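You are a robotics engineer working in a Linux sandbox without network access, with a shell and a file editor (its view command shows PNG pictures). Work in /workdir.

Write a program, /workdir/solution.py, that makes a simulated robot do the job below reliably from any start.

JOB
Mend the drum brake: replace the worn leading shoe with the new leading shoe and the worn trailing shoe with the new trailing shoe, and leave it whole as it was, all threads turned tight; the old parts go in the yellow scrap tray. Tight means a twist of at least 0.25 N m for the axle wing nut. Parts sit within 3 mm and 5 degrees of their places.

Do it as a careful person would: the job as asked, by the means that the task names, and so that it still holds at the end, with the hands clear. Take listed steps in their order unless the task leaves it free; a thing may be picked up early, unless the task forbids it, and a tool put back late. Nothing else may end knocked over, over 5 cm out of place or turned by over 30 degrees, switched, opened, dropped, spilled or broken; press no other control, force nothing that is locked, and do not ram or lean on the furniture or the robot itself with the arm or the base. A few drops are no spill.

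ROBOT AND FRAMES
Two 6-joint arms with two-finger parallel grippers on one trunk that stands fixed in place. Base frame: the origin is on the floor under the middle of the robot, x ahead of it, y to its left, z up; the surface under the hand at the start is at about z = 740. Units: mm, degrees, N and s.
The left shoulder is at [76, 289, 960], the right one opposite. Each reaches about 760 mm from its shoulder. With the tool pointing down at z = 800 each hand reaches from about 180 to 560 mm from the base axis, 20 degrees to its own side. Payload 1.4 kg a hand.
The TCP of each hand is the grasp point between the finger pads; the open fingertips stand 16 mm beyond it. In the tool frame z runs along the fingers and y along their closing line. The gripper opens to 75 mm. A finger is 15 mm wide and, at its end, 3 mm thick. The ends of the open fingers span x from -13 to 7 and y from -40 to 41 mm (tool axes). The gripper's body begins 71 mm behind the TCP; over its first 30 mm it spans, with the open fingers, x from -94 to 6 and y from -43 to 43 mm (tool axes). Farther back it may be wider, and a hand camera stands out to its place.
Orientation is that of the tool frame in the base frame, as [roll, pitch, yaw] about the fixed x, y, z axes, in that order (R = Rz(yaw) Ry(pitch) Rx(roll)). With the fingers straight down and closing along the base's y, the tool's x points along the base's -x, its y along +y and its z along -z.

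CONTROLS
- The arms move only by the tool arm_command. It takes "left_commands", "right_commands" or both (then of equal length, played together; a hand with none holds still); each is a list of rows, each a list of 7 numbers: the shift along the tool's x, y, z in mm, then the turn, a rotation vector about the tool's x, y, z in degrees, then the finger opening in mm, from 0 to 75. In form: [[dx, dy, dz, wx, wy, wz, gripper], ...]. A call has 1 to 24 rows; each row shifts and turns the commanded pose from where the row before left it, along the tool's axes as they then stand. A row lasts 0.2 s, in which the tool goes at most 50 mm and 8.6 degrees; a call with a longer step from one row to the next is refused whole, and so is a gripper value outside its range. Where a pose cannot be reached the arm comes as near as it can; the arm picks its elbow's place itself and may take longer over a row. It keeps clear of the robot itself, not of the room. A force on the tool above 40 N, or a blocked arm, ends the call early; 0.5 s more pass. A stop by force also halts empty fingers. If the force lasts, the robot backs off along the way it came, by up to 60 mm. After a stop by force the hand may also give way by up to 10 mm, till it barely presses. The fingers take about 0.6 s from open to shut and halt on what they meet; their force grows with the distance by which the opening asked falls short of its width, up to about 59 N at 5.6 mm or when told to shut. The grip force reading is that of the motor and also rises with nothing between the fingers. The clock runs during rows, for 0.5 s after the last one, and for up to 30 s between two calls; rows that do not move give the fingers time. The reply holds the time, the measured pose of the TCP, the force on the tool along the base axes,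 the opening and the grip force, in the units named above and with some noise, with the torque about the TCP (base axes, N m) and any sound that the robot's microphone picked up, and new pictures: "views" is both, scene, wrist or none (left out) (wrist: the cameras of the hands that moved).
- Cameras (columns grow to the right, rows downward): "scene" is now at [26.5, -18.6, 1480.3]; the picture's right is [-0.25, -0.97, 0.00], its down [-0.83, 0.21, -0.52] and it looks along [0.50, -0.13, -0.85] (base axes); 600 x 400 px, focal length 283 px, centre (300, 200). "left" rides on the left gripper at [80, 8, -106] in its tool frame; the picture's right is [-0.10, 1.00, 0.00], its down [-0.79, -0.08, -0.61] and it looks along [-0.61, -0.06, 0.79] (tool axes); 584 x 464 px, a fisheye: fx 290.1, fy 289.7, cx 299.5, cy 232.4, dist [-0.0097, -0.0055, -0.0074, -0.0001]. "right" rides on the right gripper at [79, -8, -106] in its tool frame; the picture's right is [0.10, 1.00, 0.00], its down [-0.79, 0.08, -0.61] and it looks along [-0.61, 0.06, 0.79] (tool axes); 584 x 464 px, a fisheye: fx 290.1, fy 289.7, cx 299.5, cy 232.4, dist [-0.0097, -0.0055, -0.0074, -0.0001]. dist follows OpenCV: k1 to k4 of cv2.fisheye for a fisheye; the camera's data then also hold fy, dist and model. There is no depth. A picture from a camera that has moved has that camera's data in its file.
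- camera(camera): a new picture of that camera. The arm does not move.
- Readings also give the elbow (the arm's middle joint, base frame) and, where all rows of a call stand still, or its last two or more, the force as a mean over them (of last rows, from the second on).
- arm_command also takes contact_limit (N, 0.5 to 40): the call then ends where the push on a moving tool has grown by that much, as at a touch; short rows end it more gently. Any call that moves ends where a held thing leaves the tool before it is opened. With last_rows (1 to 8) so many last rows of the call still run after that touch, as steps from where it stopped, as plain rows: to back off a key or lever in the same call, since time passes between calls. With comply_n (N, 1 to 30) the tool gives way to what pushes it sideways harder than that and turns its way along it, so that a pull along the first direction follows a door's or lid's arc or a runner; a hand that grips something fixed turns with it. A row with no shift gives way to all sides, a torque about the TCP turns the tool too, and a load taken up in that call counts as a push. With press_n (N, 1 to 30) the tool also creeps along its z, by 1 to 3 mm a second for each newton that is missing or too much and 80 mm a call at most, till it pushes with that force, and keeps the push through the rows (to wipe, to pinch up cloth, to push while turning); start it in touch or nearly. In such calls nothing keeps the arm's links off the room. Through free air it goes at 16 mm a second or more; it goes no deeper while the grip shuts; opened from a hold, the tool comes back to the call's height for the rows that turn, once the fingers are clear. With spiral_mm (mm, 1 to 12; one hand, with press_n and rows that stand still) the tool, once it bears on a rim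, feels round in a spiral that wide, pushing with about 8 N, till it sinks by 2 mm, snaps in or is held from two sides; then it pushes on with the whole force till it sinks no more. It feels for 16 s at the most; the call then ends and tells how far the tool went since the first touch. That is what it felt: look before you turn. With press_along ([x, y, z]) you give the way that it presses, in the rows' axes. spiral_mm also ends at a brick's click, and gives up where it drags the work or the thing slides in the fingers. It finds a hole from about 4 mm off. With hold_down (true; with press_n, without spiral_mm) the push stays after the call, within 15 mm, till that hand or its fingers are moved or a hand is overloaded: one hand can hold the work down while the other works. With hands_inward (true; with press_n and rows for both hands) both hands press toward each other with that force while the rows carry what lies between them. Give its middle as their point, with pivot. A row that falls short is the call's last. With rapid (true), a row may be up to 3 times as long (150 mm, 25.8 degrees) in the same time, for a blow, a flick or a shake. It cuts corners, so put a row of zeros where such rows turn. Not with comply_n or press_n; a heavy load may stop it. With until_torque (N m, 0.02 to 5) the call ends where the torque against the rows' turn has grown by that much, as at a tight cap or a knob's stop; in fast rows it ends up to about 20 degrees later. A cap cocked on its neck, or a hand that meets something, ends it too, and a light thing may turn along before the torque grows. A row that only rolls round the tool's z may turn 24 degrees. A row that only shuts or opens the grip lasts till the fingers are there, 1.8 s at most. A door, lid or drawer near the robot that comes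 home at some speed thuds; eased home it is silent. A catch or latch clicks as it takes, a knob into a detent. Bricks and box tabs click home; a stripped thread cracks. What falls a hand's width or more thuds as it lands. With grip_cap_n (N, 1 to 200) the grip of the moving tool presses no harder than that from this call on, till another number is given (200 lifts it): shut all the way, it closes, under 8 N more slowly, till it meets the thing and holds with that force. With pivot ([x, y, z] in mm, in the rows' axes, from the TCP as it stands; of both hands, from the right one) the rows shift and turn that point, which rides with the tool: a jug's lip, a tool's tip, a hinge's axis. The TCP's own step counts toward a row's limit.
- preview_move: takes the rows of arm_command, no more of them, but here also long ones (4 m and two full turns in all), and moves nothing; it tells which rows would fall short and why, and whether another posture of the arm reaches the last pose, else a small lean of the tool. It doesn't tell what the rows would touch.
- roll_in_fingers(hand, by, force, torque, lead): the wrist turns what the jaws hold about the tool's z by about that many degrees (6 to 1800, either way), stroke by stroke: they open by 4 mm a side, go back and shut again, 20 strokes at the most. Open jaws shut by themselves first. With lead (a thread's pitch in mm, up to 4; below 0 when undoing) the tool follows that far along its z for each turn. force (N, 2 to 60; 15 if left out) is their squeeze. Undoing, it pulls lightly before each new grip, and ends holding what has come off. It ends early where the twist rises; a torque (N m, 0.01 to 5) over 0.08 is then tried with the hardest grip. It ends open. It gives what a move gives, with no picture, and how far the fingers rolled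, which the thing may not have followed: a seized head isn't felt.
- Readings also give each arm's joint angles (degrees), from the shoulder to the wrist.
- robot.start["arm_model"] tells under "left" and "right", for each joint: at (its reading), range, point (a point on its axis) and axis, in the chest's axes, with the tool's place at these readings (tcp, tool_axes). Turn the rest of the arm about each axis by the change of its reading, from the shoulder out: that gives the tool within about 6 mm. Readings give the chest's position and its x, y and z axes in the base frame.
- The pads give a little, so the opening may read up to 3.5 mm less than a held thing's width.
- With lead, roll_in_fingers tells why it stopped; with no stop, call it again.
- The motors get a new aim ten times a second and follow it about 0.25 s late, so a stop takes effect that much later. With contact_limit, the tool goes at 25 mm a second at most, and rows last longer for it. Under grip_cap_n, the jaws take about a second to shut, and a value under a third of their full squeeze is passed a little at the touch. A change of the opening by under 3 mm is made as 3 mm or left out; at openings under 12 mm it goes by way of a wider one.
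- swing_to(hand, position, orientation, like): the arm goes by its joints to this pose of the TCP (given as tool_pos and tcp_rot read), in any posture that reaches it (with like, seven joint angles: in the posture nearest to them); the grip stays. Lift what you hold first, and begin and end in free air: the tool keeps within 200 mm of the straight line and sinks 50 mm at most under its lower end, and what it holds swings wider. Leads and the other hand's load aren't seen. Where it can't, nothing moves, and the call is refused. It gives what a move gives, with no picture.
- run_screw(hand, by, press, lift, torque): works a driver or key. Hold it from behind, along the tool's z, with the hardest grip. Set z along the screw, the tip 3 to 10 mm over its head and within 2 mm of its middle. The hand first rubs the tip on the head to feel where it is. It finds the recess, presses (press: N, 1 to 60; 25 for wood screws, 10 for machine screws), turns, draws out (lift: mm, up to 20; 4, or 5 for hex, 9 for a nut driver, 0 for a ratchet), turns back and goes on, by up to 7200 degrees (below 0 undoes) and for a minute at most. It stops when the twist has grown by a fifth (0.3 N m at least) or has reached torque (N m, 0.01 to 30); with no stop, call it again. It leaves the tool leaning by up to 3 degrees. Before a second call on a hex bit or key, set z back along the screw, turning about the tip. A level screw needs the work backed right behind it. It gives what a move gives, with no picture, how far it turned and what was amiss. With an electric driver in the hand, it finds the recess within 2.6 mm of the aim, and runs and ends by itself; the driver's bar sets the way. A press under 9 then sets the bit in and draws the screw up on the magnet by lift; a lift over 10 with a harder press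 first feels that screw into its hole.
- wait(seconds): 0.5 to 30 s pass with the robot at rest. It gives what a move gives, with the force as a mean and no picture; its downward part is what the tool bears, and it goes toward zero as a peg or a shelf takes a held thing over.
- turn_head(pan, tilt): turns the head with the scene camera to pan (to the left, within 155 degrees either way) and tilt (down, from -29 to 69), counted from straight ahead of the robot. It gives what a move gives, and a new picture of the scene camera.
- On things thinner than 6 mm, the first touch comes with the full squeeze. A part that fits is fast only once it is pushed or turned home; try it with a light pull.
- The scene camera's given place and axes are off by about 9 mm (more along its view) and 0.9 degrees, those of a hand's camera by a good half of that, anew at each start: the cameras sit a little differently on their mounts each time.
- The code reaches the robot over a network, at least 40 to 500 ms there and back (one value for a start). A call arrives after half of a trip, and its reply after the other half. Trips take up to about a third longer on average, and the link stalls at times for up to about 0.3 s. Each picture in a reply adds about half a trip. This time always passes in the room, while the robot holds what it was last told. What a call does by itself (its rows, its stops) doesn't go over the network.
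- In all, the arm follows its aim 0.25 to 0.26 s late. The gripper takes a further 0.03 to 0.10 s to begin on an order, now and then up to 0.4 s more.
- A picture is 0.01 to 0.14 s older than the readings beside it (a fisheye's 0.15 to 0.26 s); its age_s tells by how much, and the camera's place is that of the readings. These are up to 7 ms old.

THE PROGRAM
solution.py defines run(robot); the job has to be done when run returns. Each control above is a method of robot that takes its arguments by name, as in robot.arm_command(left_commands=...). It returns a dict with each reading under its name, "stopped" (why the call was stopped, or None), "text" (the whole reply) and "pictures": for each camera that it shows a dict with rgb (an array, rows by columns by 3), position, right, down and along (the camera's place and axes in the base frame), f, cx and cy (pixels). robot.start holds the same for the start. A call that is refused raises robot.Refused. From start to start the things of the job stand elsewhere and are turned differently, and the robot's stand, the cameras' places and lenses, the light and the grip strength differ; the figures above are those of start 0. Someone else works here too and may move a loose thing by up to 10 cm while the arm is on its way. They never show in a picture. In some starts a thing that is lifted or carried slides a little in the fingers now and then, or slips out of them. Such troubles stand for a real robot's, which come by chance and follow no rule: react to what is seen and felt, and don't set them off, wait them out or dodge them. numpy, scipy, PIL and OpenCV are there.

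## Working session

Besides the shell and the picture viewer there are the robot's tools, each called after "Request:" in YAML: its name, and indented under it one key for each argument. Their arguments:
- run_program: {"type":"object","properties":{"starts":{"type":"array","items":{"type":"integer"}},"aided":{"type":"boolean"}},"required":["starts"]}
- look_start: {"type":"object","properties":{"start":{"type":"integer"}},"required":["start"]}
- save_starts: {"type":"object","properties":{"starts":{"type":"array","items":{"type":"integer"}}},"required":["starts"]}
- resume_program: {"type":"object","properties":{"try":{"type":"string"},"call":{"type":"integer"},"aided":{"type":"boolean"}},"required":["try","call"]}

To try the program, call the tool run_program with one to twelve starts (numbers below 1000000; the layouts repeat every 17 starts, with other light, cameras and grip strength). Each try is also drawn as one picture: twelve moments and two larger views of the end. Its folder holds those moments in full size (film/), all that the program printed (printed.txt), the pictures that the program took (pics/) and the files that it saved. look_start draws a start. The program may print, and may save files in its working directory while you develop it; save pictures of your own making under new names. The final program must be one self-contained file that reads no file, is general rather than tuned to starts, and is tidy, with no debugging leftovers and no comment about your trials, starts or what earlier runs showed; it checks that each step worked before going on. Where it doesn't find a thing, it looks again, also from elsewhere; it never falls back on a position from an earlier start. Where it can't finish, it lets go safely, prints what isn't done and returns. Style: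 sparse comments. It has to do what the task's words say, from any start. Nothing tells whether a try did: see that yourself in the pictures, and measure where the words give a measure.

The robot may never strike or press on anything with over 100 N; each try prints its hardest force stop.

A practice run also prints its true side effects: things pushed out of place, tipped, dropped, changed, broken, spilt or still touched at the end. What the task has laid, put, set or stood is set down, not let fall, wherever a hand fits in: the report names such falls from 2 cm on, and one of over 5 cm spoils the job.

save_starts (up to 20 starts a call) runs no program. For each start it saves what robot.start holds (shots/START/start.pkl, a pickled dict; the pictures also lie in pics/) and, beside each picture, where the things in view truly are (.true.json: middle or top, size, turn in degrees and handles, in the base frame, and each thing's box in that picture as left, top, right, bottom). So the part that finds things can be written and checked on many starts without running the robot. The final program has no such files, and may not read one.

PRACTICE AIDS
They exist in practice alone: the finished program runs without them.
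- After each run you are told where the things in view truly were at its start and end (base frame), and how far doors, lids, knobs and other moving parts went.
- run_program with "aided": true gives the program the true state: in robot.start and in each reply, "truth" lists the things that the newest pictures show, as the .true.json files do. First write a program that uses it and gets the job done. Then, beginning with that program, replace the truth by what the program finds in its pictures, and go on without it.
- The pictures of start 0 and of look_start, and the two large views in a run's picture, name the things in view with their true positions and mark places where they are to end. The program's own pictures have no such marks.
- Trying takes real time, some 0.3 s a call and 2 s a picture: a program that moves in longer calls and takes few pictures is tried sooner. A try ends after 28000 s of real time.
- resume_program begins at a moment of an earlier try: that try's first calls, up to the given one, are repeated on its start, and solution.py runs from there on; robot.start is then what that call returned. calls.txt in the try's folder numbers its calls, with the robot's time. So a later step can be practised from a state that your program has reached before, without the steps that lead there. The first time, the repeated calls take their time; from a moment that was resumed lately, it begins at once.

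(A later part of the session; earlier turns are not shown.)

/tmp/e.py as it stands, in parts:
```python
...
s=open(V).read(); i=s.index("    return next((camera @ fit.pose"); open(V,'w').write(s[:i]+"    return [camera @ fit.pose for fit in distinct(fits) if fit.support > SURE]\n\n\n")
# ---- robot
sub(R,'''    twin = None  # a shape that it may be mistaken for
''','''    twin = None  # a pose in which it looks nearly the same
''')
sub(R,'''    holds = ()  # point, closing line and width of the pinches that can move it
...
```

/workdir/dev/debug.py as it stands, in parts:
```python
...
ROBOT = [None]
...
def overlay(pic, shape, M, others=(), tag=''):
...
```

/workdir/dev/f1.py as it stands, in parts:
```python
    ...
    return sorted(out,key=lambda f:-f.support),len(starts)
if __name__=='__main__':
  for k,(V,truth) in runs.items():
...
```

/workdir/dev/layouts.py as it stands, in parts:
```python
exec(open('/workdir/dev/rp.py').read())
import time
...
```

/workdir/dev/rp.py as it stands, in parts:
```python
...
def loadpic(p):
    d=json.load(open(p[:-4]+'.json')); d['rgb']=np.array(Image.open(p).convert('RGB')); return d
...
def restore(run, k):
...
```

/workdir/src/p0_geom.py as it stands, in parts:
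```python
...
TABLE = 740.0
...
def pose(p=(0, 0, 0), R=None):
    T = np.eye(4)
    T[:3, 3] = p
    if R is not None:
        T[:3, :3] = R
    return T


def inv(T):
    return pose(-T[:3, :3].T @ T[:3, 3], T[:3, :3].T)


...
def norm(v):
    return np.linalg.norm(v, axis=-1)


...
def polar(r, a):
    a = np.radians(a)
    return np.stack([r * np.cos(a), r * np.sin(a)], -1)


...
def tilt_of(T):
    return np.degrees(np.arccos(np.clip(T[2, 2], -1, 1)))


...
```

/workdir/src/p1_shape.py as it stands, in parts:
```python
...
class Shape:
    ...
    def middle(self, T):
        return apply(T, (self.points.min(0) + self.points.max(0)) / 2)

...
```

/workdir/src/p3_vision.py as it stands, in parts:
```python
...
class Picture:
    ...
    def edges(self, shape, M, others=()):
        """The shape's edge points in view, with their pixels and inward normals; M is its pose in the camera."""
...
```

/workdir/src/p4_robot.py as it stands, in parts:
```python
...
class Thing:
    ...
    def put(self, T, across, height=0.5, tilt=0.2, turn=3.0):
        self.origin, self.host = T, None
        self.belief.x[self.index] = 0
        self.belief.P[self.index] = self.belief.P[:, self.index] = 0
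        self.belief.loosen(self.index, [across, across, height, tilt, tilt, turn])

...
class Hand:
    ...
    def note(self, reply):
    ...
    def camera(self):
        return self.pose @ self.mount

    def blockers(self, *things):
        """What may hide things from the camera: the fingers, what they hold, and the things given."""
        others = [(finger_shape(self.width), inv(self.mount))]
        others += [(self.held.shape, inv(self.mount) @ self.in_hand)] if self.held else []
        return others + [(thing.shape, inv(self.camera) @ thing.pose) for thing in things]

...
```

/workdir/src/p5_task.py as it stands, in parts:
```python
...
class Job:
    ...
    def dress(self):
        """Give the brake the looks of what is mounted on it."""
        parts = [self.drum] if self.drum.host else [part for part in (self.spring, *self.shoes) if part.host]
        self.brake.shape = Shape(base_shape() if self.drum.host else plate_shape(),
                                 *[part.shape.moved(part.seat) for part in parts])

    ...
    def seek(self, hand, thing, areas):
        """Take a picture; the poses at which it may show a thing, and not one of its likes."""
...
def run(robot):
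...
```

```bash
cd /workdir; sed -n 243,362p src/p5_task.py; cat dev/debug.py dev/t4.py dev/rp.py
```

```text
        for other in self.parts:
            if other is not part and (other.spot is not None or not other.host):
                at = other.spot[:2, 3] if other.host else other.middle[:2]
                for back in (0, 60, 120) if other is self.drum else (0,):
                    gaps.append(norm(places - way * back - at) - other.radius - part.radius - 10)
        return np.min(gaps, 0)

    def free_spots(self, hand, part):
        """Empty places on the table that face away from the shoulder, the best first."""
        grid = np.array(list(product(np.arange(205 + part.radius, 460, 10), hand.sign * np.arange(-130, 301, 10))))
        room, turn = self.room(hand, part, grid), -self.azimuth(hand, self.brake) * (part is self.drum)
        order = np.argsort(norm(grid - self.brake.pose[:2, 3]) / 100 - np.minimum(room, 25) + 15 * (hand.sign * grid[:, 1] < -60))
        return (pose([*grid[i], TABLE], rot(z=turn + bearing(grid[i] - hand.base[:2]))) for i in order if room[i] > 0)

    def allot(self, hand, part):
        """Give a part a new spot if it has none, or if something has come to lie there."""
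        if part.spot is None or part not in self.shoes and self.room(hand, part, part.spot[None, :2, 3]) < -10:
            part.spot = next(self.free_spots(hand, part), None)
        if part.spot is None:
            raise Trouble('there is no room for the ' + part.name)

    # ------------------------------------------------------------ handling

    def use(self, hand):
        if hand is not self.active:
            self.clear()
        self.active = hand
        return hand

    def azimuth(self, hand, thing):
        """The yaw, in a thing's own frame, at which the hand faces it."""
        return wrap(bearing(thing.pose[:3, 3] - hand.base) - yaw_of(thing.pose))

    def choose(self, hand, grasp, *places):
        """The least leaning form of a grasp with which the hand reaches all these poses of a part."""
        for lean in range(20, 46, 2):
            if min(hand.slack(T @ grasp(lean)) for T in places) > 7:
                return grasp(lean)
        raise Trouble('a place is out of reach')

    def gap(self, part, P):
        """How near some points come to the table and to the things other than a part."""
        things = [self.brake, self.tray, self.board] + [other for other in self.parts if not other.host and other.origin is not None]
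        return min(P[:, 2].min() - TABLE, *(thing.shape.distance(apply(inv(thing.pose), P)) for thing in things if thing is not part))

    def fits(self, hand, part, T, opening=None):
        """Whether the open hand can take a pose at a part without meeting anything else."""
        P = apply(T, hand_points(opening or hand.grip))
        return P[:, 2].min() > TABLE - 3 and arm_slack(hand.base, T) > -9 and hand.slack(T) > 3 and self.gap(part, P) > -3

    def approach(self, hand, thing, goal, height):
        """Come down to some height over a goal that moves with a thing, watching that thing."""
        def descend(up):
            hand.go(*[hand.eased(T) for T in stages(hand.pose, raised(goal(), up), 20, 7.5)], within=2)

        if hand.slack(goal()) < 0:
            raise Trouble('the %s is out of reach' % thing.name)
        hand.travel(goal())
        if tilt_of(goal()) < 146 and thing in self.parts:
            descend(75)
        for count in range(4):
            if not self.look(hand, thing):
                self.find(hand, thing)
                raise Mishap('the %s was not where it had been' % thing.name)
            if count and norm(between(hand.pose, raised(goal(), height))[:3]) < 5:
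                return
            descend(height)

    def pick(self, hand, part, grasp, opening, width, lift):
        if hand.held is part:
            return
        if not part.host and not self.fits(hand, part, part.pose @ grasp, opening):
            self.rearrange(hand, part)
        self.take(hand, part, grasp, opening, width, lift)

    def take(self, hand, part, grasp, opening, width, lift):
        hand.grip = hand.opening = opening
        self.approach(hand, part, lambda: part.pose @ grasp, 22)
        goal = part.pose @ grasp
        hand.go(shifted(goal, 9 * unit([0, 0, 1] - goal[2, 1] * goal[:3, 1])), within=1, step=4)
        hand.go(goal, step=1.5)
        if abs(hand.set_grip(0, part.squeeze) - width) > 2.5:
            raise Mishap('the grip on the %s is wrong' % part.name)
        self.lift(hand, part, lift)

    def check_grasp(self, hand, grasp):
        part, tip = hand.held, pose([0, 0, 12])
        slide = between(grasp @ tip, inv(hand.in_hand) @ tip)
        note('slide', slide)
        if norm(slide[:3]) > part.slide or norm(slide[3:]) > 12:
            self.park(hand)
            raise Mishap('the %s has slid in the fingers' % part.name)

    def lift(self, hand, part, height):
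        hand.held, hand.in_hand, hand.load = part, inv(hand.pose) @ part.pose, part.weight
        part.put(part.pose, 10)
        self.dress()
        hand.go(raised(hand.pose, height), step=2 + height / 30)
        self.check_hold(hand)

    def release(self, hand, opening, away=(0, 0, 25)):
        hand.held, hand.load = None, 0.0
        hand.go(hand.pose)
        hand.set_grip(opening)
        hand.go(hand.eased(shifted(hand.pose, away)), step=4)

    def lay(self, hand, place):
        """Set the held part down, and see how it lies."""
        part = hand.held
        tilt = min(tilt_of(place @ inv(rest)) for rest in part.rests)
        hand.go(*[hand.eased(T, 2) for T in stages(hand.pose, raised(place @ inv(hand.in_hand), 20), 20, 7.5)], within=3)
        hand.inspect(hand.snap())
        hand.go(raised(place @ inv(hand.in_hand), -4), step=2, leeway=26)
        part.put(place, 4, 1, 2, 4)
        part.stray = False
        self.release(hand, hand.opening, *[-45 * hand.pose[:3, 2]] * int(tilt > 12))
        if tilt > 12 or not self.look(hand, part):
            self.find(hand, part)

    def placings(self, hand, part, grip, spot, T):


# ================================================================ development hooks
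import pickle, time, os, traceback
np.set_printoptions(precision=1, suppress=True, linewidth=200)
_n = [0]
_last = {}
CALLS = [0]
ROBOT = [None]


def note(*args):
    if isinstance(args[0], Fit):
        return _last.update(fit=args[0])
    print('   ', *[round(float(a), 2) if isinstance(a, float) else between(np.eye(4), a) if np.shape(a) == (4, 4) else a for a in args], '@%d' % CALLS[0])


def overlay(pic, shape, M, others=(), tag=''):
    P, kind, uv, n = pic.edges(shape, M, others)
    lo, hi = (uv.min(0), uv.max(0)) if len(P) else (np.zeros(2), np.array([584, 464]))
    size = max(120, (hi - lo).max() + 50)
    sc = 560 / size
    o = (lo + hi) / 2 - size / 2
    im = cv2.warpAffine(pic.rgb, np.array([[sc, 0, -o[0] * sc], [0, sc, -o[1] * sc]]), (560, 560), flags=cv2.INTER_CUBIC)
    im = np.clip(im * (200 / max(np.percentile(im, 97), 60)), 0, 255).astype(np.uint8)
    if len(P):
        off, st = pic.match(kind, uv, n, 2)
        for p, g in zip(uv, (st > 1.8) & (abs(off) < 0.9)):
            cv2.circle(im, tuple(np.round((p - o) * sc * 16).astype(int)), 15, (0, 255, 0) if g else (255, 0, 0), -1, cv2.LINE_AA, 4)
    im = np.ascontiguousarray(im[::-1, ::-1, ::-1])
    cv2.putText(im, tag, (4, 30), 0, 0.45, (0, 255, 255), 1)
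    return im


_best = best_fit


def best_fit(pic, shape, prior, spread, others=(), *a, **kw):
    fit = _best(pic, shape, prior, spread, others, *a, **kw)
    _last.update(fit=fit, pic=pic, shape=shape, prior=prior, spread=spread, others=others)
    return fit


def _report(kind, hand, name, T=None):
    fit = _last['fit']
    _n[0] += 1
    tag = '%d %s %s %s sup %.2f sh %.2f d %s' % (_n[0], hand.side[0], kind, name, fit.support, fit.share, between(_last['prior'], fit.pose))
    print('  ', tag, *(() if T is None else ('at', T[:3, 3] - [0, 0, TABLE], rotvec(T[:3, :3]))), '@%d' % CALLS[0])
    cv2.imwrite('ov%03d.jpg' % _n[0], overlay(_last['pic'], _last['shape'], fit.pose, _last['others'], tag))


def _wrap(cls, name, after):
    f = getattr(cls, name)

    def g(*a, **kw):
        r = f(*a, **kw)
        after(r, *a)
        return r
    setattr(cls, name, g)


_wrap(Hand, 'locate', lambda r, h, thing, *a: _report('see' if r else 'MISS', h, thing.name, thing.pose))
_wrap(Hand, 'inspect', lambda r, h, *a: _report('held' if r else 'NOTHELD', h, h.held.name, h.pose @ h.in_hand))
_wrap(Job, 'measure', lambda r, job, h, part, *a: _report('meas', h, part.name))
_wrap(Hand, 'calibrate', lambda r, h, *a: note('cal', h.side, r, h.mount[:3, 3]))
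_wrap(Job, 'choose', lambda r, *a: note('lean', round(180 - tilt_of(r))))
_wrap(Job, 'lift', lambda r, job, h, *a: note('width', h.width))
_search = search


def search(pic, camera, thing, *a, **kw):
    t = time.time()
    T = _search(pic, camera, thing, *a, **kw)
    note('search', thing.name, T[0] if T else 'NONE', '%.0fs' % (time.time() - t))
    return T


class Spy:
    def __init__(self, robot):
        self._r = robot
        self.truth = {t['name']: t for t in robot.start.get('truth', [])}
        self.start, self.t = robot.start, 0

    def __getattr__(self, name):
        f = getattr(self._r, name)
        if name == 'Refused':
            return f

        def call(**kw):
            rep = f(**kw)
            CALLS[0] += 1
            self.t = rep.get('t', self.t)
            pickle.dump((CALLS[0], name, kw, {k: v for k, v in rep.items() if k != 'pictures'}), open('log.pkl', 'ab'))
            self.truth.update({t['name']: t for t in rep.get('truth', [])})
            self.last = rep
            extra = {k: v for k, v in rep.items() if v is not None and not k.startswith(('left_', 'right_', 'chest', 'head', 'stopped in')) and k not in ('text', 't', 'truth', 'pictures', 'taken', 'stops so far') and 'joints allow' not in k}
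            if extra:
                print('  !! call', CALLS[0], name, extra)
            return rep
        return call


def tr(*names):
    for k, t in ROBOT[0].truth.items():
        if any(n in k for n in names) and 'centre' in t:
            print('    truth', t['name'], t['centre'], 'yaw', t['yaw'], 'tilt', t['tilt'], t['foot_top_z'])


def objects(job):
    return [job, job.belief, *job.hands, job.brake, job.tray, job.board, job.nut, job.drum, job.spring, *job.shoes]


def save(job, k):
    obs = objects(job)

    class P(pickle.Pickler):
        def persistent_id(self, o):
            return next((i for i, x in enumerate(obs) if x is o), None)
    skip = ('robot', 'shape', 'twin', 'picture', 'reply', 'rests', 'radius', 'weight', 'play', 'period', 'holds', 'slide', 'squeeze', 'topple', 'right') 
    with open('st%02d_%d.pkl' % (k, CALLS[0]), 'wb') as f:
        P(f).dump([{a: v for a, v in o.__dict__.items() if a not in skip or o is job and a == 'right'} for o in obs])


def upgrade(job):
    """Bring a state saved by an older version up to date."""
    if isinstance(job.blocked, list):
        job.blocked = None
        for side in (-1, 1):
            job.new[side].spot = job.new[side].spot @ pose([0, 26 * side, 0])


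def begin(robot):
    """Returns the job and the first step to do."""
    robot = ROBOT[0] = Spy(robot)
    if robot.start['t'] < 1:
        return Job(robot), 0
    path = open('/workdir/dev/resume.txt').read().strip()
    robot.start = pickle.load(open('/workdir/shots/0/start.pkl', 'rb'))
    job = Job(robot)
    obs = objects(job)

    class U(pickle.Unpickler):
        def persistent_load(self, i):
            return obs[i]
    for o, d in zip(obs, U(open(path, 'rb')).load()):
        o.__dict__.update(d)
    upgrade(job)
    job.dress()
    k, CALLS[0] = map(int, path.split('/st')[-1][:-4].split('_'))
    rep = robot.wait(seconds=0.5)
    for h in job.hands:
        h.note(rep)
    return job, k


def play(job, first, last=99):
    for k, (name, step) in list(enumerate(job.steps()))[first:last]:
        print('STEP', k, name, '@%d' % CALLS[0], 't %.0f' % ROBOT[0].t)
        try:
            job.attempt(step) if hasattr(job, 'attempt') else step()
        except (Trouble, Mishap) as e:
            print('FAILED', k, name, repr(e), '@%d' % CALLS[0])
            job.let_go()
            return False
        save(job, k + 1)
    return True


_rng = [None]
PLAN, LIFTS = {}, {}
_lift, _drive = Job.lift, Hand.drive


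class Seq:
    def __init__(self, v): self.v = list(v)
    def __float__(self): return float(self.v.pop(0) if len(self.v) > 1 else self.v[0])


def lift(self, hand, part, height):
    key = part.name + ('-out' if part.host else '-in')
    LIFTS['now'] = key
    return _lift(self, hand, part, height)


def drive(self, aims, **options):
    key = LIFTS.get('now')
    if self.held and key in PLAN and len(aims) > 4:
        if PLAN[key] < len(aims) - 3:
            n, g = min(PLAN.pop(key), 20), self.grip
            self.grip = Seq([g] * n + [min(self.width + 12, 75)])
            try:
                _drive(self, aims[:n + 3])
            except Mishap:
                pass
            print('    INJECT', key, (self.pose @ self.in_hand)[:3, 3] - [0, 0, TABLE], '@%d' % CALLS[0])
            self.set_grip(0)
            raise Mishap('injected')
        PLAN[key] = max(0, PLAN[key] - (len(aims) - 3))
    return _drive(self, aims, **options)


Job.lift, Hand.drive = lift, drive
_recover = Job.recover


def recover(self, hand):
    part = hand.held
    try:
        _recover(self, hand)
    finally:
        if part: tr(part.name)


Job.recover = recover


def run(robot):
    rng = np.random.default_rng(int(abs(robot.start['left_force'][0] * 1000 + robot.start['pictures']['left']['rgb'].sum())))
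    keys = ['nut-out', 'drum-out', 'spring-out', 'worn leading shoe-out', 'worn trailing shoe-out', 'new leading shoe-in',
            'new trailing shoe-in', 'spring-in', 'drum-in', 'nut-in']
    if robot.start['t'] < 1:
        PLAN.update({str(k): int(rng.integers(10, 34)) for k in rng.choice(keys, 3, replace=False)})
    print('PLAN', PLAN)
    job, first = begin(robot)
    play(job, first, 11)
    tr('')
"""Offline replay: exec this with SRC set; replay(run, state_file, hooks) reruns the program on logged replies."""
import pickle, os, json, glob, sys
SRC = globals().get('SRC', '/workdir/src')
exec(''.join(open(f).read() for f in sorted(glob.glob(SRC + '/p*.py'))))
exec(open('/workdir/dev/debug.py').read())
from PIL import Image
os.makedirs('/tmp/rp', exist_ok=True)
def load(run):
    f=open('/workdir/runs/%s/log.pkl'%run,'rb'); L={}
    while True:
        try: r=pickle.load(f); L[r[0]]=r
        except EOFError: return L
def loadpic(p):
    d=json.load(open(p[:-4]+'.json')); d['rgb']=np.array(Image.open(p).convert('RGB')); return d
class End(Exception): pass
class Replay:
    class Refused(Exception): pass
    def __init__(self, run, call):
        self.L, self.c = load(run), call
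        files=sorted(glob.glob('/workdir/runs/%s/pics/*.png'%run), key=lambda f:int(os.path.basename(f).split('_')[0]))
        files=[f for f in files if not os.path.basename(f).startswith('000')]
        self.files=dict(zip([c for c in self.L if self.L[c][1] in('camera','turn_head')], files))
        self.start=pickle.load(open('/workdir/shots/0/start.pkl','rb'))
    def __getattr__(self, name):
        def call(**kw):
            self.c+=1; CALLS[0]=self.c
            if self.c not in self.L: raise End()
            _,n,k,rep=self.L[self.c]
            if n!=name: raise End('diverged at %d'%self.c)
            rep=dict(rep)
            if self.c in self.files: rep['pictures']={kw.get('camera','scene'):loadpic(self.files[self.c])}
            return rep
        return call
def restore(run, k):
    path=glob.glob('/workdir/runs/%s/st%02d_*.pkl'%(run,k))[0]
    call=int(path[:-4].split('_')[-1])
    robot=Replay(run,call); robot.t=0; ROBOT[0]=robot; CALLS[0]=call
    job=Job(robot); obs=objects(job)
    class U(pickle.Unpickler):
        def persistent_load(self,i): return obs[i]
    for o,d in zip(obs,U(open(path,'rb')).load()): o.__dict__.update(d)
    (upgrade(job) if 'src_027' not in SRC else None); job.dress(); os.chdir('/tmp/rp')
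    return job
```

```bash
cd /workdir; ls runs | tail -12; for s in 300 301 302 303 304 305 307; do d=$(ls -d runs/031*$s* | head -1); echo == $d; grep -n "INJECT\|FAILED\|truth\|search" $d/printed.txt | head -24 | cut -c1-170; done; nproc
```

```text
030_start217
030_start218
030_start219
030_start220
031_start300
031_start301
031_start302
031_start303
031_start304
031_start305
031_start306
031_start307
== runs/031_start300
3:    search brake [504.9  75.  730.8  -0.1   1.4   5.9] 23s @3
4:    search tray [ 508.2 -186.6  729.5    0.9    1.2   37.2] 13s @3
5:    search board [526.1 369.8 740.7  -0.1   0.7  -0.6] 10s @3
14:    search new leading shoe [464.2 315.5 753.6  -0.5  -0.8  -0.9] 34s @19
16:    search new trailing shoe [464.5 345.8 754.9  -0.6  -0.1  -1.3] 37s @22
76:    search nut [ 344.8  163.9  745.7  -39.3  113.4 -118.8] 9s @167
77:    search nut [ 345.1  164.2  748.2  -38.3  112.2 -115. ] 8s @171
79:    truth axle wing nut [366.0, 162.0, 750.0] yaw 31.0 tilt 90 [738.0, 761.0]
97:    INJECT spring-out [332.1 271.  106.4] @211
100:    search spring [ 339.6  267.4  740.1   -1.9 -178.9   -2.7] 6s @218
101:    search spring [ 339.7  267.9  740.9   -2.3 -179.1   -2.8] 5s @222
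103:    truth red horseshoe spring [347.0, 276.0, 900.0] yaw -94.0 tilt 12 [889.0, 910.0]
115:    INJECT worn leading shoe-out [ 516.1 -184.9   36.8] @244
118:    search worn leading shoe [ 518.8 -198.8  748.4    1.6   -0.1   45.3] 12s @251
120:    truth worn leading shoe [522.0, 67.0, 785.0] yaw -84.0 tilt 0 [776.0, 794.0]
181:FAILED 8 refit the spring Trouble('the spring cannot be picked up') @365
182:    truth brake back plate [520.0, 93.0, 798.0] yaw -84.0 tilt 0 [740.0, 856.0]
183:    truth new leading shoe [474.0, 296.0, 758.0] yaw -90.0 tilt 0 [749.0, 767.0]
184:    truth new trailing shoe [474.0, 378.0, 758.0] yaw 90.0 tilt 180 [749.0, 767.0]
185:    truth brake drum [352.0, 37.0, 770.0] yaw -102.0 tilt 0 [740.0, 800.0]
186:    truth axle wing nut [366.0, 162.0, 750.0] yaw 31.0 tilt 90 [738.0, 761.0]
187:    truth yellow scrap tray [525.0, -167.0, 757.0] yaw -52.0 tilt 0 [740.0, 775.0]
188:    truth brake parts board [545.0, 392.0, 749.0] yaw -90.0 tilt 0 [740.0, 759.0]
189:    truth drum brake leaflet [823.0, 146.0, 873.0] yaw -90.0 tilt 0 [740.0, 1005.0]
== runs/031_start301
3:    search brake [514.4  35.8 757.6   0.1  -1.3   9.1] 21s @3
4:    search tray [ 472.2 -204.7  757.3    0.6    0.6  -25. ] 13s @3
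5:    search board [548.5 352.9 774.    0.7  -1.3  -0.7] 11s @3
14:    search new leading shoe [478.2 286.  754.2  -0.4  -0.6  -1. ] 34s @19
16:    search new trailing shoe [479.1 316.4 755.5  -0.1  -0.7  -1.2] 44s @22
103:    INJECT worn leading shoe-out [ 457.5 -220.2   37.5] @249
106:    search worn leading shoe [ 455.9 -221.1  747.4   -0.9   -0.6  -29.2] 9s @256
108:    truth worn leading shoe [448.0, -240.0, 753.0] yaw -118.0 tilt 0 [744.0, 762.0]
122:    search new leading shoe NONE 19s @280
123:    search new leading shoe NONE 28s @283
124:    search new leading shoe NONE 31s @286
125:    search new leading shoe [ 459.6 -221.1  752.9   -0.9   -0.5  -28.7] 31s @289
127:    truth new leading shoe [408.0, 94.0, 749.0] yaw 144.0 tilt 180 [740.0, 758.0]
172:    INJECT worn trailing shoe-out [ 472.1 -193.2   28.3] @393
175:    search worn trailing shoe [ 471.4 -194.7  744.9   -0.2   -2.1  -23.9] 14s @400
177:    truth worn trailing shoe [486.0, -165.0, 753.0] yaw 66.0 tilt 180 [744.0, 762.0]
257:    INJECT nut-in [506.4  34.9 117.5] @555
263:    truth axle wing nut [508.0, 35.0, 858.0] yaw 6.0 tilt 0 [846.0, 870.0]
264:    truth brake back plate [508.0, 35.0, 798.0] yaw -81.0 tilt 0 [740.0, 856.0]
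265:    truth new leading shoe [408.0, 94.0, 749.0] yaw 144.0 tilt 180 [740.0, 758.0]
266:    truth new trailing shoe [504.0, 60.0, 785.0] yaw 99.0 tilt 180 [776.0, 794.0]
267:    truth brake drum [508.0, 35.0, 807.0] yaw -80.0 tilt 0 [777.0, 837.0]
268:    truth axle wing nut [508.0, 35.0, 858.0] yaw 6.0 tilt 0 [846.0, 870.0]
269:    truth yellow scrap tray [468.0, -204.0, 757.0] yaw -115.0 tilt 0 [740.0, 775.0]
== runs/031_start302
3:    search brake [528.   -2.8 745.   -0.8  -0.1  -6.1] 30s @3
4:    search tray [ 477.  -303.8  749.6   -0.2   -0.1   30. ] 7s @3
5:    search board [561.1 268.  749.6  -1.   -0.9  -1.1] 8s @3
14:    search new leading shoe [475.7 221.  755.7   0.5   0.1  -1.4] 41s @19
16:    search new trailing shoe [476.8 251.3 755.6   0.8  -0.4  -1.2] 31s @22
101:    INJECT worn leading shoe-out [ 493.7 -187.7  161.8] @244
104:    search worn leading shoe NONE 13s @251
105:    search worn leading shoe NONE 16s @254
106:    search worn leading shoe NONE 20s @257
107:    search worn leading shoe NONE 17s @260
108:    search worn leading shoe NONE 18s @263
109:    search worn leading shoe NONE 16s @266
110:    truth worn leading shoe [468.0, -107.0, 764.0] yaw 131.0 tilt 90 [736.0, 791.0]
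111:FAILED 4 scrap the worn leading shoe Trouble('the worn leading shoe was not found') @266
112:    truth brake back plate [512.0, 18.0, 798.0] yaw -95.0 tilt 0 [740.0, 856.0]
113:    truth new leading shoe [475.0, 196.0, 758.0] yaw -90.0 tilt 0 [749.0, 767.0]
114:    truth new trailing shoe [475.0, 278.0, 758.0] yaw 90.0 tilt 180 [749.0, 767.0]
115:    truth brake drum [333.0, 17.0, 770.0] yaw -81.0 tilt 0 [740.0, 800.0]
116:    truth axle wing nut [325.0, -182.0, 752.0] yaw 23.0 tilt 0 [740.0, 764.0]
117:    truth yellow scrap tray [467.0, -282.0, 757.0] yaw -59.0 tilt 0 [740.0, 775.0]
118:    truth brake parts board [545.0, 292.0, 749.0] yaw -90.0 tilt 0 [740.0, 759.0]
119:    truth drum brake leaflet [815.0, 39.0, 873.0] yaw -92.0 tilt 0 [740.0, 1005.0]
120:    truth red horseshoe spring [379.0, -112.0, 742.0] yaw -60.0 tilt 12 [732.0, 752.0]
121:    truth worn leading shoe [468.0, -107.0, 764.0] yaw 131.0 tilt 90 [736.0, 791.0]
== runs/031_start303
3:    search brake [484.5  24.  742.2   0.2   0.4  -0.3] 16s @3
4:    search tray [ 438.3 -270.2  743.8    0.3    2.1  -30.7] 11s @3
5:    search board [540.7 284.8 753.   -0.1  -0.4  -0.8] 13s @3
14:    search new leading shoe [463.  224.3 753.7  -0.3  -0.7  -0.6] 33s @19
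16:    search new trailing shoe [463.6 255.5 753.4   0.9  -0.8  -1. ] 43s @22
100:    INJECT worn leading shoe-out [479.5  28.7 172.4] @242
106:    truth worn leading shoe [483.0, -2.0, 793.0] yaw -90.0 tilt 18 [771.0, 814.0]
125:    INJECT new leading shoe-in [475.3  25.4 169.1] @291
131:    search new leading shoe NONE 25s @301
132:    search new leading shoe NONE 32s @304
133:    search new leading shoe NONE 27s @307
134:    search new leading shoe [ 414.9 -280.   753.8   -0.8   -0.2  -29.8] 31s @310
136:    truth new leading shoe [471.0, 130.0, 759.0] yaw 106.0 tilt 177 [748.0, 771.0]
138:FAILED 5 fit the new leading shoe Trouble('the new leading shoe cannot be picked up') @310
139:    truth brake back plate [485.0, 27.0, 798.0] yaw -90.0 tilt 0 [740.0, 856.0]
140:    truth new leading shoe [471.0, 130.0, 759.0] yaw 106.0 tilt 177 [748.0, 771.0]
141:    truth new trailing shoe [474.0, 278.0, 758.0] yaw 90.0 tilt 180 [749.0, 767.0]
142:    truth brake drum [311.0, -40.0, 770.0] yaw -112.0 tilt 0 [740.0, 800.0]
143:    truth axle wing nut [348.0, 189.0, 752.0] yaw -21.0 tilt 0 [740.0, 764.0]
144:    truth yellow scrap tray [444.0, -267.0, 757.0] yaw -120.0 tilt 0 [740.0, 775.0]
145:    truth brake parts board [545.0, 292.0, 749.0] yaw -90.0 tilt 0 [740.0, 759.0]
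146:    truth drum brake leaflet [824.0, 61.0, 873.0] yaw -90.0 tilt 0 [740.0, 1005.0]
147:    truth red horseshoe spring [338.0, 89.0, 742.0] yaw -128.0 tilt 12 [732.0, 752.0]
148:    truth worn leading shoe [418.0, -303.0, 753.0] yaw -119.0 tilt 0 [744.0, 762.0]
== runs/031_start304
3:    search brake [514.5 -44.9 745.5   0.1  -0.7   3.7] 29s @3
4:    search tray [ 502.9 -288.7  738.6   -0.    -0.8   12. ] 7s @3
5:    search board [554.9 250.  762.5   0.4  -0.5  -0.2] 8s @3
14:    search new leading shoe [477.2 176.2 754.3  -0.1  -0.7  -0.3] 41s @19
16:    search new trailing shoe [477.5 206.2 754.8   0.6  -0.7  -0.9] 32s @22
115:    INJECT new leading shoe-in [497.  -60.5  81.6] @272
121:    truth new leading shoe [496.0, -89.0, 793.0] yaw -86.0 tilt 20 [771.0, 814.0]
123:FAILED 5 fit the new leading shoe Trouble('the new leading shoe is out of reach') @279
124:    truth brake back plate [495.0, -56.0, 798.0] yaw -86.0 tilt 0 [740.0, 856.0]
125:    truth new leading shoe [496.0, -89.0, 793.0] yaw -86.0 tilt 20 [771.0, 814.0]
126:    truth new trailing shoe [475.0, 228.0, 758.0] yaw 90.0 tilt 180 [749.0, 767.0]
127:    truth brake drum [319.0, -50.0, 770.0] yaw -71.0 tilt 0 [740.0, 800.0]
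128:    truth axle wing nut [344.0, -279.0, 752.0] yaw 4.0 tilt 0 [740.0, 764.0]
129:    truth yellow scrap tray [481.0, -296.0, 757.0] yaw -78.0 tilt 0 [740.0, 775.0]
130:    truth brake parts board [545.0, 242.0, 749.0] yaw -90.0 tilt 0 [740.0, 759.0]
131:    truth drum brake leaflet [830.0, -9.0, 873.0] yaw -91.0 tilt 0 [740.0, 1005.0]
132:    truth red horseshoe spring [337.0, -178.0, 742.0] yaw -67.0 tilt 12 [732.0, 752.0]
133:    truth worn leading shoe [489.0, -339.0, 753.0] yaw -77.0 tilt 0 [744.0, 762.0]
134:    truth worn trailing shoe [493.0, -30.0, 785.0] yaw 94.0 tilt 180 [776.0, 794.0]
== runs/031_start305
3:    search brake [522.1  68.4 729.1   0.1   1.    3.3] 31s @3
4:    search tray [ 481.5 -158.8  730.1   -0.2    2.2  -12.6] 5s @3
5:    search board [541.4 335.8 739.2  -0.3   0.4  -1.1] 8s @3
14:    search new leading shoe [480.4 269.9 754.5  -0.3  -0.1  -1.1] 38s @19
16:    search new trailing shoe [481.5 300.9 754.8   0.2  -0.5  -1.2] 34s @22
83:    INJECT drum-out [358.2  60.4  23.4] @197
86:    search drum [345.6  71.4 737.7  -0.    0.6  -9.4] 3s @204
88:    truth brake drum [345.0, 68.0, 770.0] yaw -98.0 tilt 0 [740.0, 800.0]
89:    truth drum brake leaflet [819.0, 92.0, 873.0] yaw -90.0 tilt 0 [740.0, 1005.0]
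110:    INJECT worn leading shoe-out [ 482.3 -179.3   37. ] @253
113:    search worn leading shoe [ 476.2 -178.2  747.1   -1.2   -1.6   -8.9] 12s @260
115:    truth worn leading shoe [472.0, -198.0, 753.0] yaw -98.0 tilt 0 [744.0, 762.0]
229:    INJECT nut-in [529.4  66.3 118.9] @479
232:    truth axle wing nut [542.0, 71.0, 856.0] yaw 10.0 tilt 63 [829.0, 883.0]
239:    truth axle wing nut [343.0, 207.0, 762.0] yaw -24.0 tilt 73 [735.0, 789.0]
246:    truth axle wing nut [344.0, 288.0, 755.0] yaw 0.0 tilt 32 [731.0, 778.0]
253:    truth axle wing nut [263.0, -149.0, 755.0] yaw -64.0 tilt 29 [732.0, 777.0]
256:FAILED 10 put on the nut Trouble('there is no room for the nut') @516
257:    truth brake back plate [524.0, 70.0, 798.0] yaw -86.0 tilt 0 [740.0, 856.0]
258:    truth new leading shoe [526.0, 43.0, 785.0] yaw -85.0 tilt 0 [776.0, 794.0]
259:    truth new trailing shoe [521.0, 97.0, 785.0] yaw 94.0 tilt 180 [776.0, 794.0]
260:    truth brake drum [524.0, 70.0, 807.0] yaw -86.0 tilt 0 [777.0, 837.0]
261:    truth axle wing nut [260.0, -143.0, 752.0] yaw -62.0 tilt 0 [740.0, 764.0]
262:    truth yellow scrap tray [487.0, -157.0, 757.0] yaw -101.0 tilt 0 [740.0, 775.0]
== runs/031_start307
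3:    search brake [535.2   3.  752.5  -1.2  -1.    5.8] 30s @3
4:    search tray [ 496.6 -301.3  752.3   -1.1   -1.3   22. ] 7s @3
5:    search board [552.2 274.1 760.5  -0.8  -1.    0. ] 6s @3
14:    search new leading shoe [485.9 214.9 755.    0.1  -0.2  -0.3] 38s @19
16:    search new trailing shoe [486.4 245.6 755.3  -0.4  -0.4  -0.3] 30s @22
73:    INJECT nut-out [343.7 210.1  96.5] @169
76:    search nut [311.7 300.6 748.5 -70.9  61.2 -32. ] 10s @176
77:    search nut [314.7 299.5 743.9 -70.5  60.6 -32.8] 8s @180
79:    truth axle wing nut [314.0, 312.0, 750.0] yaw 118.0 tilt 90 [733.0, 766.0]
154:    INJECT new trailing shoe-in [532.1   9.5 171.4] @355
160:    search new trailing shoe [528.5  21.7 801.5 -16.4  -6.9   3.9] 21s @365
162:    truth new trailing shoe [518.0, 53.0, 793.0] yaw 93.0 tilt 160 [771.0, 815.0]
218:    INJECT drum-in [539.7   3.3 134.7] @472
224:    truth brake drum [521.0, 18.0, 807.0] yaw -85.0 tilt 0 [777.0, 837.0]
225:    truth drum brake leaflet [810.0, 23.0, 873.0] yaw -89.0 tilt 0 [740.0, 1005.0]
232:    search nut [316.1 301.7 747.4 -69.1  61.4 -32.5] 11s @489
233:    search nut [317.6 302.4 744.7 -68.1  60.5 -35.3] 8s @493
246:    search nut [321.9 257.6 743.3 -48.5  83.7 -63. ] 11s @516
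247:    search nut [321.2 258.9 743.3 -48.5  83.4 -63.6] 8s @520
260:    search nut [310.9 229.2 744.1 -61.7  70.6 -44.5] 10s @543
261:    search nut [311.5 228.7 739.8 -62.5  69.7 -47. ] 7s @547
269:    search nut [312.9 226.5 746.  -61.9  70.1 -44.7] 10s @557
270:    search nut [312.5 227.9 740.7 -61.5  69.2 -47.2] 7s @561
283:    search nut NONE 11s @581
2
```

```bash
cd /workdir; cat > /tmp/s1.py <<'EOF'
exec(open('/workdir/dev/rp.py').read())
def case(run,k,calls,name,side,areas=None):
    job=restore(run,k); rp=ROBOT[0]
    part=next(p for p in job.parts if p.name==name); hand=getattr(job,side)
    if part.host: part.put(part.pose,30); job.dress()
    for c in calls:
        hand.note(rp.L[c-1][3]); pic=Picture(loadpic(rp.files[c]))
        hand.snap=lambda *a: pic
        ray=hand.camera@np.r_[polar(1,90)[0],*polar(1,110),0]
        o=hand.camera[:3,3]; point=o+ray[:3]*(TABLE-o[2])/ray[2]
        axle=job.brake.pose[:3,3]
        levels=(45,100) if norm(point-axle)<140 else ()
        print(run,c,name,'looking at',point)
        r=job.seek(hand,part,[(point,150)]+[(axle+[0,0,z],50) for z in levels])
        print('  ->',[(part.shape.middle(T).round(),round(tilt_of(T))) for T in r])
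import sys
w=sys.argv[1]
if w=='a':
    case('031_start301',5,[280,283],'new leading shoe','left')
    case('031_start302',4,[251,254],'worn leading shoe','right')
else:
    case('031_start303',5,[301,304],'new leading shoe','left')
    case('031_start307',10,[581],'nut','right')
    case('031_start307',7,[365],'new trailing shoe','left')
EOF
(python3 /tmp/s1.py a > /tmp/a.txt 2>&1 &) ; python3 /tmp/s1.py b; sleep 20; cat /tmp/a.txt
```

```text
031_start303 301 new leading shoe looking at [478.7  22.5 740. ]
031_start301 280 new leading shoe looking at [504.9  37.5 740. ]
Traceback (most recent call last):
AttributeError: 'list' object has no attribute 'shape'

During handling of the above exception, another exception occurred:

Traceback (most recent call last):
  File "/tmp/s1.py", line 19, in <module>
    case('031_start301',5,[280,283],'new leading shoe','left')
    ~~~~^^^^^^^^^^^^^^^^^^^^^^^^^^^^^^^^^^^^^^^^^^^^^^^^^^^^^^
  File "/tmp/s1.py", line 14, in case
    r=job.seek(hand,part,[(point,150)]+[(axle+[0,0,z],50) for z in levels])
  File "<string>", line 1098, in seek
  File "<string>", line 73, in search
  File "<string>", line 670, in search
  File "<string>", line 15, in note
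ValueError: setting an array element with a sequence. The requested array has an inhomogeneous shape after 2 dimensions. The detected shape was (4, 3) + inhomogeneous part.Traceback (most recent call last):
    result = a.shape
             ^^^^^^^
AttributeError: 'list' object has no attribute 'shape'

During handling of the above exception, another exception occurred:

Traceback (most recent call last):
  File "/tmp/s1.py", line 22, in <module>
    case('031_start303',5,[301,304],'new leading shoe','left')
    ~~~~^^^^^^^^^^^^^^^^^^^^^^^^^^^^^^^^^^^^^^^^^^^^^^^^^^^^^^
  File "/tmp/s1.py", line 14, in case
    r=job.seek(hand,part,[(point,150)]+[(axle+[0,0,z],50) for z in levels])
  File "<string>", line 1098, in seek
  File "<string>", line 73, in search
  File "<string>", line 670, in search
  File "<string>", line 15, in note
ValueError: setting an array element with a sequence. The requested array has an inhomogeneous shape after 2 dimensions. The detected shape was (5, 3) + inhomogeneous part.
```

```bash
cd /workdir; sed -i 's/if np.shape(a) == (4, 4) else a/if getattr(a, "shape", 0) == (4, 4) else a/' dev/debug.py; export OMP_NUM_THREADS=1 OPENBLAS_NUM_THREADS=1; (python3 /tmp/s1.py a > /tmp/a.txt 2>&1 &) ; python3 /tmp/s1.py b; sleep 20; cat /tmp/a.txt
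```

```text
031_start303 301 new leading shoe looking at [478.7  22.5 740. ]
    fits [(1.0, array([418.,  10., 681.]), 96), (0.94, array([465., 128., 760.]), 178), (0.85, array([477.,  51., 786.]), 179), (0.4, array([439.,  27., 846.]), 2), (0.4, array([430.,  47., 804.]), 90)] @273
    search new leading shoe [420.5   3.9 655.8 -84.3 -65.8  75.2] 114s @273
  -> [(array([418.,  10., 681.]), 96), (array([465., 128., 760.]), 178)]
031_start303 304 new leading shoe looking at [387.6  32.7 740. ]
    fits [(0.93, array([460., 129., 759.]), 178), (0.88, array([473.,  52., 784.]), 180), (0.71, array([475., 114., 764.]), 89), (0.71, array([410.,  21., 744.]), 73), (0.42, array([404.,  36., 843.]), 174)] @273
    search new leading shoe [468.1 103.6 759.7 176.2  24.4  -1.3] 106s @273
  -> [(array([460., 129., 759.]), 178), (array([475., 114., 764.]), 89), (array([410.,  21., 744.]), 73)]
031_start307 581 nut looking at [ 414.2 -330.4  740. ]
    fits [(0.68, array([ 410., -365.,  744.]), 82), (0.68, array([ 596., -322.,  750.]), 131), (0.5, array([ 588., -420.,  746.]), 87), (0.45, array([ 543., -190.,  750.]), 91)] @479
    search nut [ 405.3 -375.9  741.8  -59.7   57.6   30.9] 15s @479
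  -> [(array([ 410., -365.,  744.]), 82), (array([ 596., -322.,  750.]), 131)]
031_start307 365 new trailing shoe looking at [525.4  13.3 740. ]
    fits [(0.98, array([481., -10., 686.]), 78), (0.81, array([527.,  48., 794.]), 18), (0.78, array([532., -13., 784.]), 180), (0.73, array([638., 142., 762.]), 80), (0.63, array([574., 142., 764.]), 80)] @339
    search new trailing shoe [486.6 -17.7 661.5  45.1  69.9  63.5] 116s @339
  -> [(array([481., -10., 686.]), 78), (array([527.,  48., 794.]), 18), (array([638., 142., 762.]), 80), (array([574., 142., 764.]), 80)]
031_start301 280 new leading shoe looking at [504.9  37.5 740. ]
    fits [(0.97, array([452.,   2., 694.]), 97), (0.84, array([503.,  61., 783.]), 179), (0.71, array([436.,  48., 771.]), 92), (0.51, array([523.,  57., 782.]), 179)] @256
    search new leading shoe [455.6   3.1 667.8 -69.9 -81.4  72. ] 113s @256
  -> [(array([452.,   2., 694.]), 97), (array([436.,  48., 771.]), 92)]
031_start301 283 new leading shoe looking at [423.5  36.6 740. ]
    fits [(0.98, array([472.,   8., 671.]), 71), (0.95, array([406.,  94., 748.]), 178), (0.77, array([503.,  59., 783.]), 180), (0.76, array([492., 122., 746.]), 95), (0.52, array([559.,  53., 869.]), 94)] @256
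    search new leading shoe [481.5   0.2 647.7 -68.4  41.4 -85.8] 109s @256
  -> [(array([472.,   8., 671.]), 71), (array([406.,  94., 748.]), 178), (array([492., 122., 746.]), 95)]
031_start302 251 worn leading shoe looking at [ 490.1 -186.4  740. ]
    fits [(0.89, array([ 430., -207.,  652.]), 90), (0.72, array([ 432., -211.,  808.]), 91), (0.7, array([ 473., -115.,  760.]), 90), (0.61, array([ 443., -180.,  765.]), 90), (0.55, array([448., -19., 753.]), 82)] @228
    search worn leading shoe [ 430.7 -206.7  625.3  -87.1  -24.4   22.6] 52s @228
  -> [(array([ 430., -207.,  652.]), 90), (array([ 432., -211.,  808.]), 91), (array([ 473., -115.,  760.]), 90), (array([ 443., -180.,  765.]), 90)]
031_start302 254 worn leading shoe looking at [ 410.5 -186.3  740. ]
    fits [(0.85, array([ 398., -228.,  750.]), 82), (0.79, array([ 380., -282.,  761.]), 82), (0.78, array([ 442., -203.,  749.]), 99), (0.73, array([441., -20., 755.]), 114), (0.71, array([ 423., -356.,  765.]), 98)] @228
    search worn leading shoe [ 395.1 -225.6  775.8   80.8   18.8   27.3] 53s @228
  -> [(array([ 398., -228.,  750.]), 82), (array([ 380., -282.,  761.]), 82), (array([ 442., -203.,  749.]), 99), (array([441., -20., 755.]), 114), (array([ 423., -356.,  765.]), 98)]
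```

```bash
cd /workdir; cat > /tmp/s2.py <<'EOF'
exec(open('/workdir/dev/rp.py').read())
import sys
def case(run,k,calls,name,side,areas=None):
    job=restore(run,k); rp=ROBOT[0]
    part=next(p for p in job.parts if p.name==name); hand=getattr(job,side)
    if part.host: part.put(part.pose,30); job.dress()
    for c in calls:
        hand.note(rp.L[c-1][3]); pic=Picture(loadpic(rp.files[c]))
        hand.snap=lambda *a: pic
        ray=hand.camera@np.r_[polar(1,90)[0],*polar(1,110),0]
        o=hand.camera[:3,3]; point=o+ray[:3]*(TABLE-o[2])/ray[2]
        axle=job.brake.pose[:3,3]
        levels=(45,100) if norm(point-axle)<140 else ()
        print(run,c,name,'looking at',point)
        r=job.seek(hand,part,[(point,150)]+[(axle+[0,0,z],50) for z in levels])
        print('  ->',[(part.shape.middle(T).round(),round(tilt_of(T))) for T in r])
        ims=[overlay(pic,part.shape,inv(hand.camera)@T,hand.blockers(),'%d n=%d'%(i,len(pic.edges(part.shape,inv(hand.camera)@T,hand.blockers())[0]))) for i,T in enumerate(r[:4])]
        ims+=[np.zeros((560,560,3),np.uint8)]*(4-len(ims))
        cv2.imwrite('/tmp/o_%s_%d.png'%(run[-3:],c),cv2.resize(np.hstack(ims),None,fx=.75,fy=.75,interpolation=cv2.INTER_AREA))
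if __name__=='__main__':
    w=sys.argv[1]
    if w=='a':
        case('031_start302',4,[251,254],'worn leading shoe','right')
    else:
        case('031_start303',5,[304],'new leading shoe','left')
EOF
export OMP_NUM_THREADS=1 OPENBLAS_NUM_THREADS=1; (python3 /tmp/s2.py a > /tmp/a.txt 2>&1 &) ; python3 /tmp/s2.py b >/dev/null; sleep 10; python3 -c "
import cv2,numpy as np
cv2.imwrite('/tmp/o.png',np.vstack([cv2.imread('/tmp/o_%s.png'%n) for n in ('302_251','302_254','303_304')]))"
```

```text
(no output)
```

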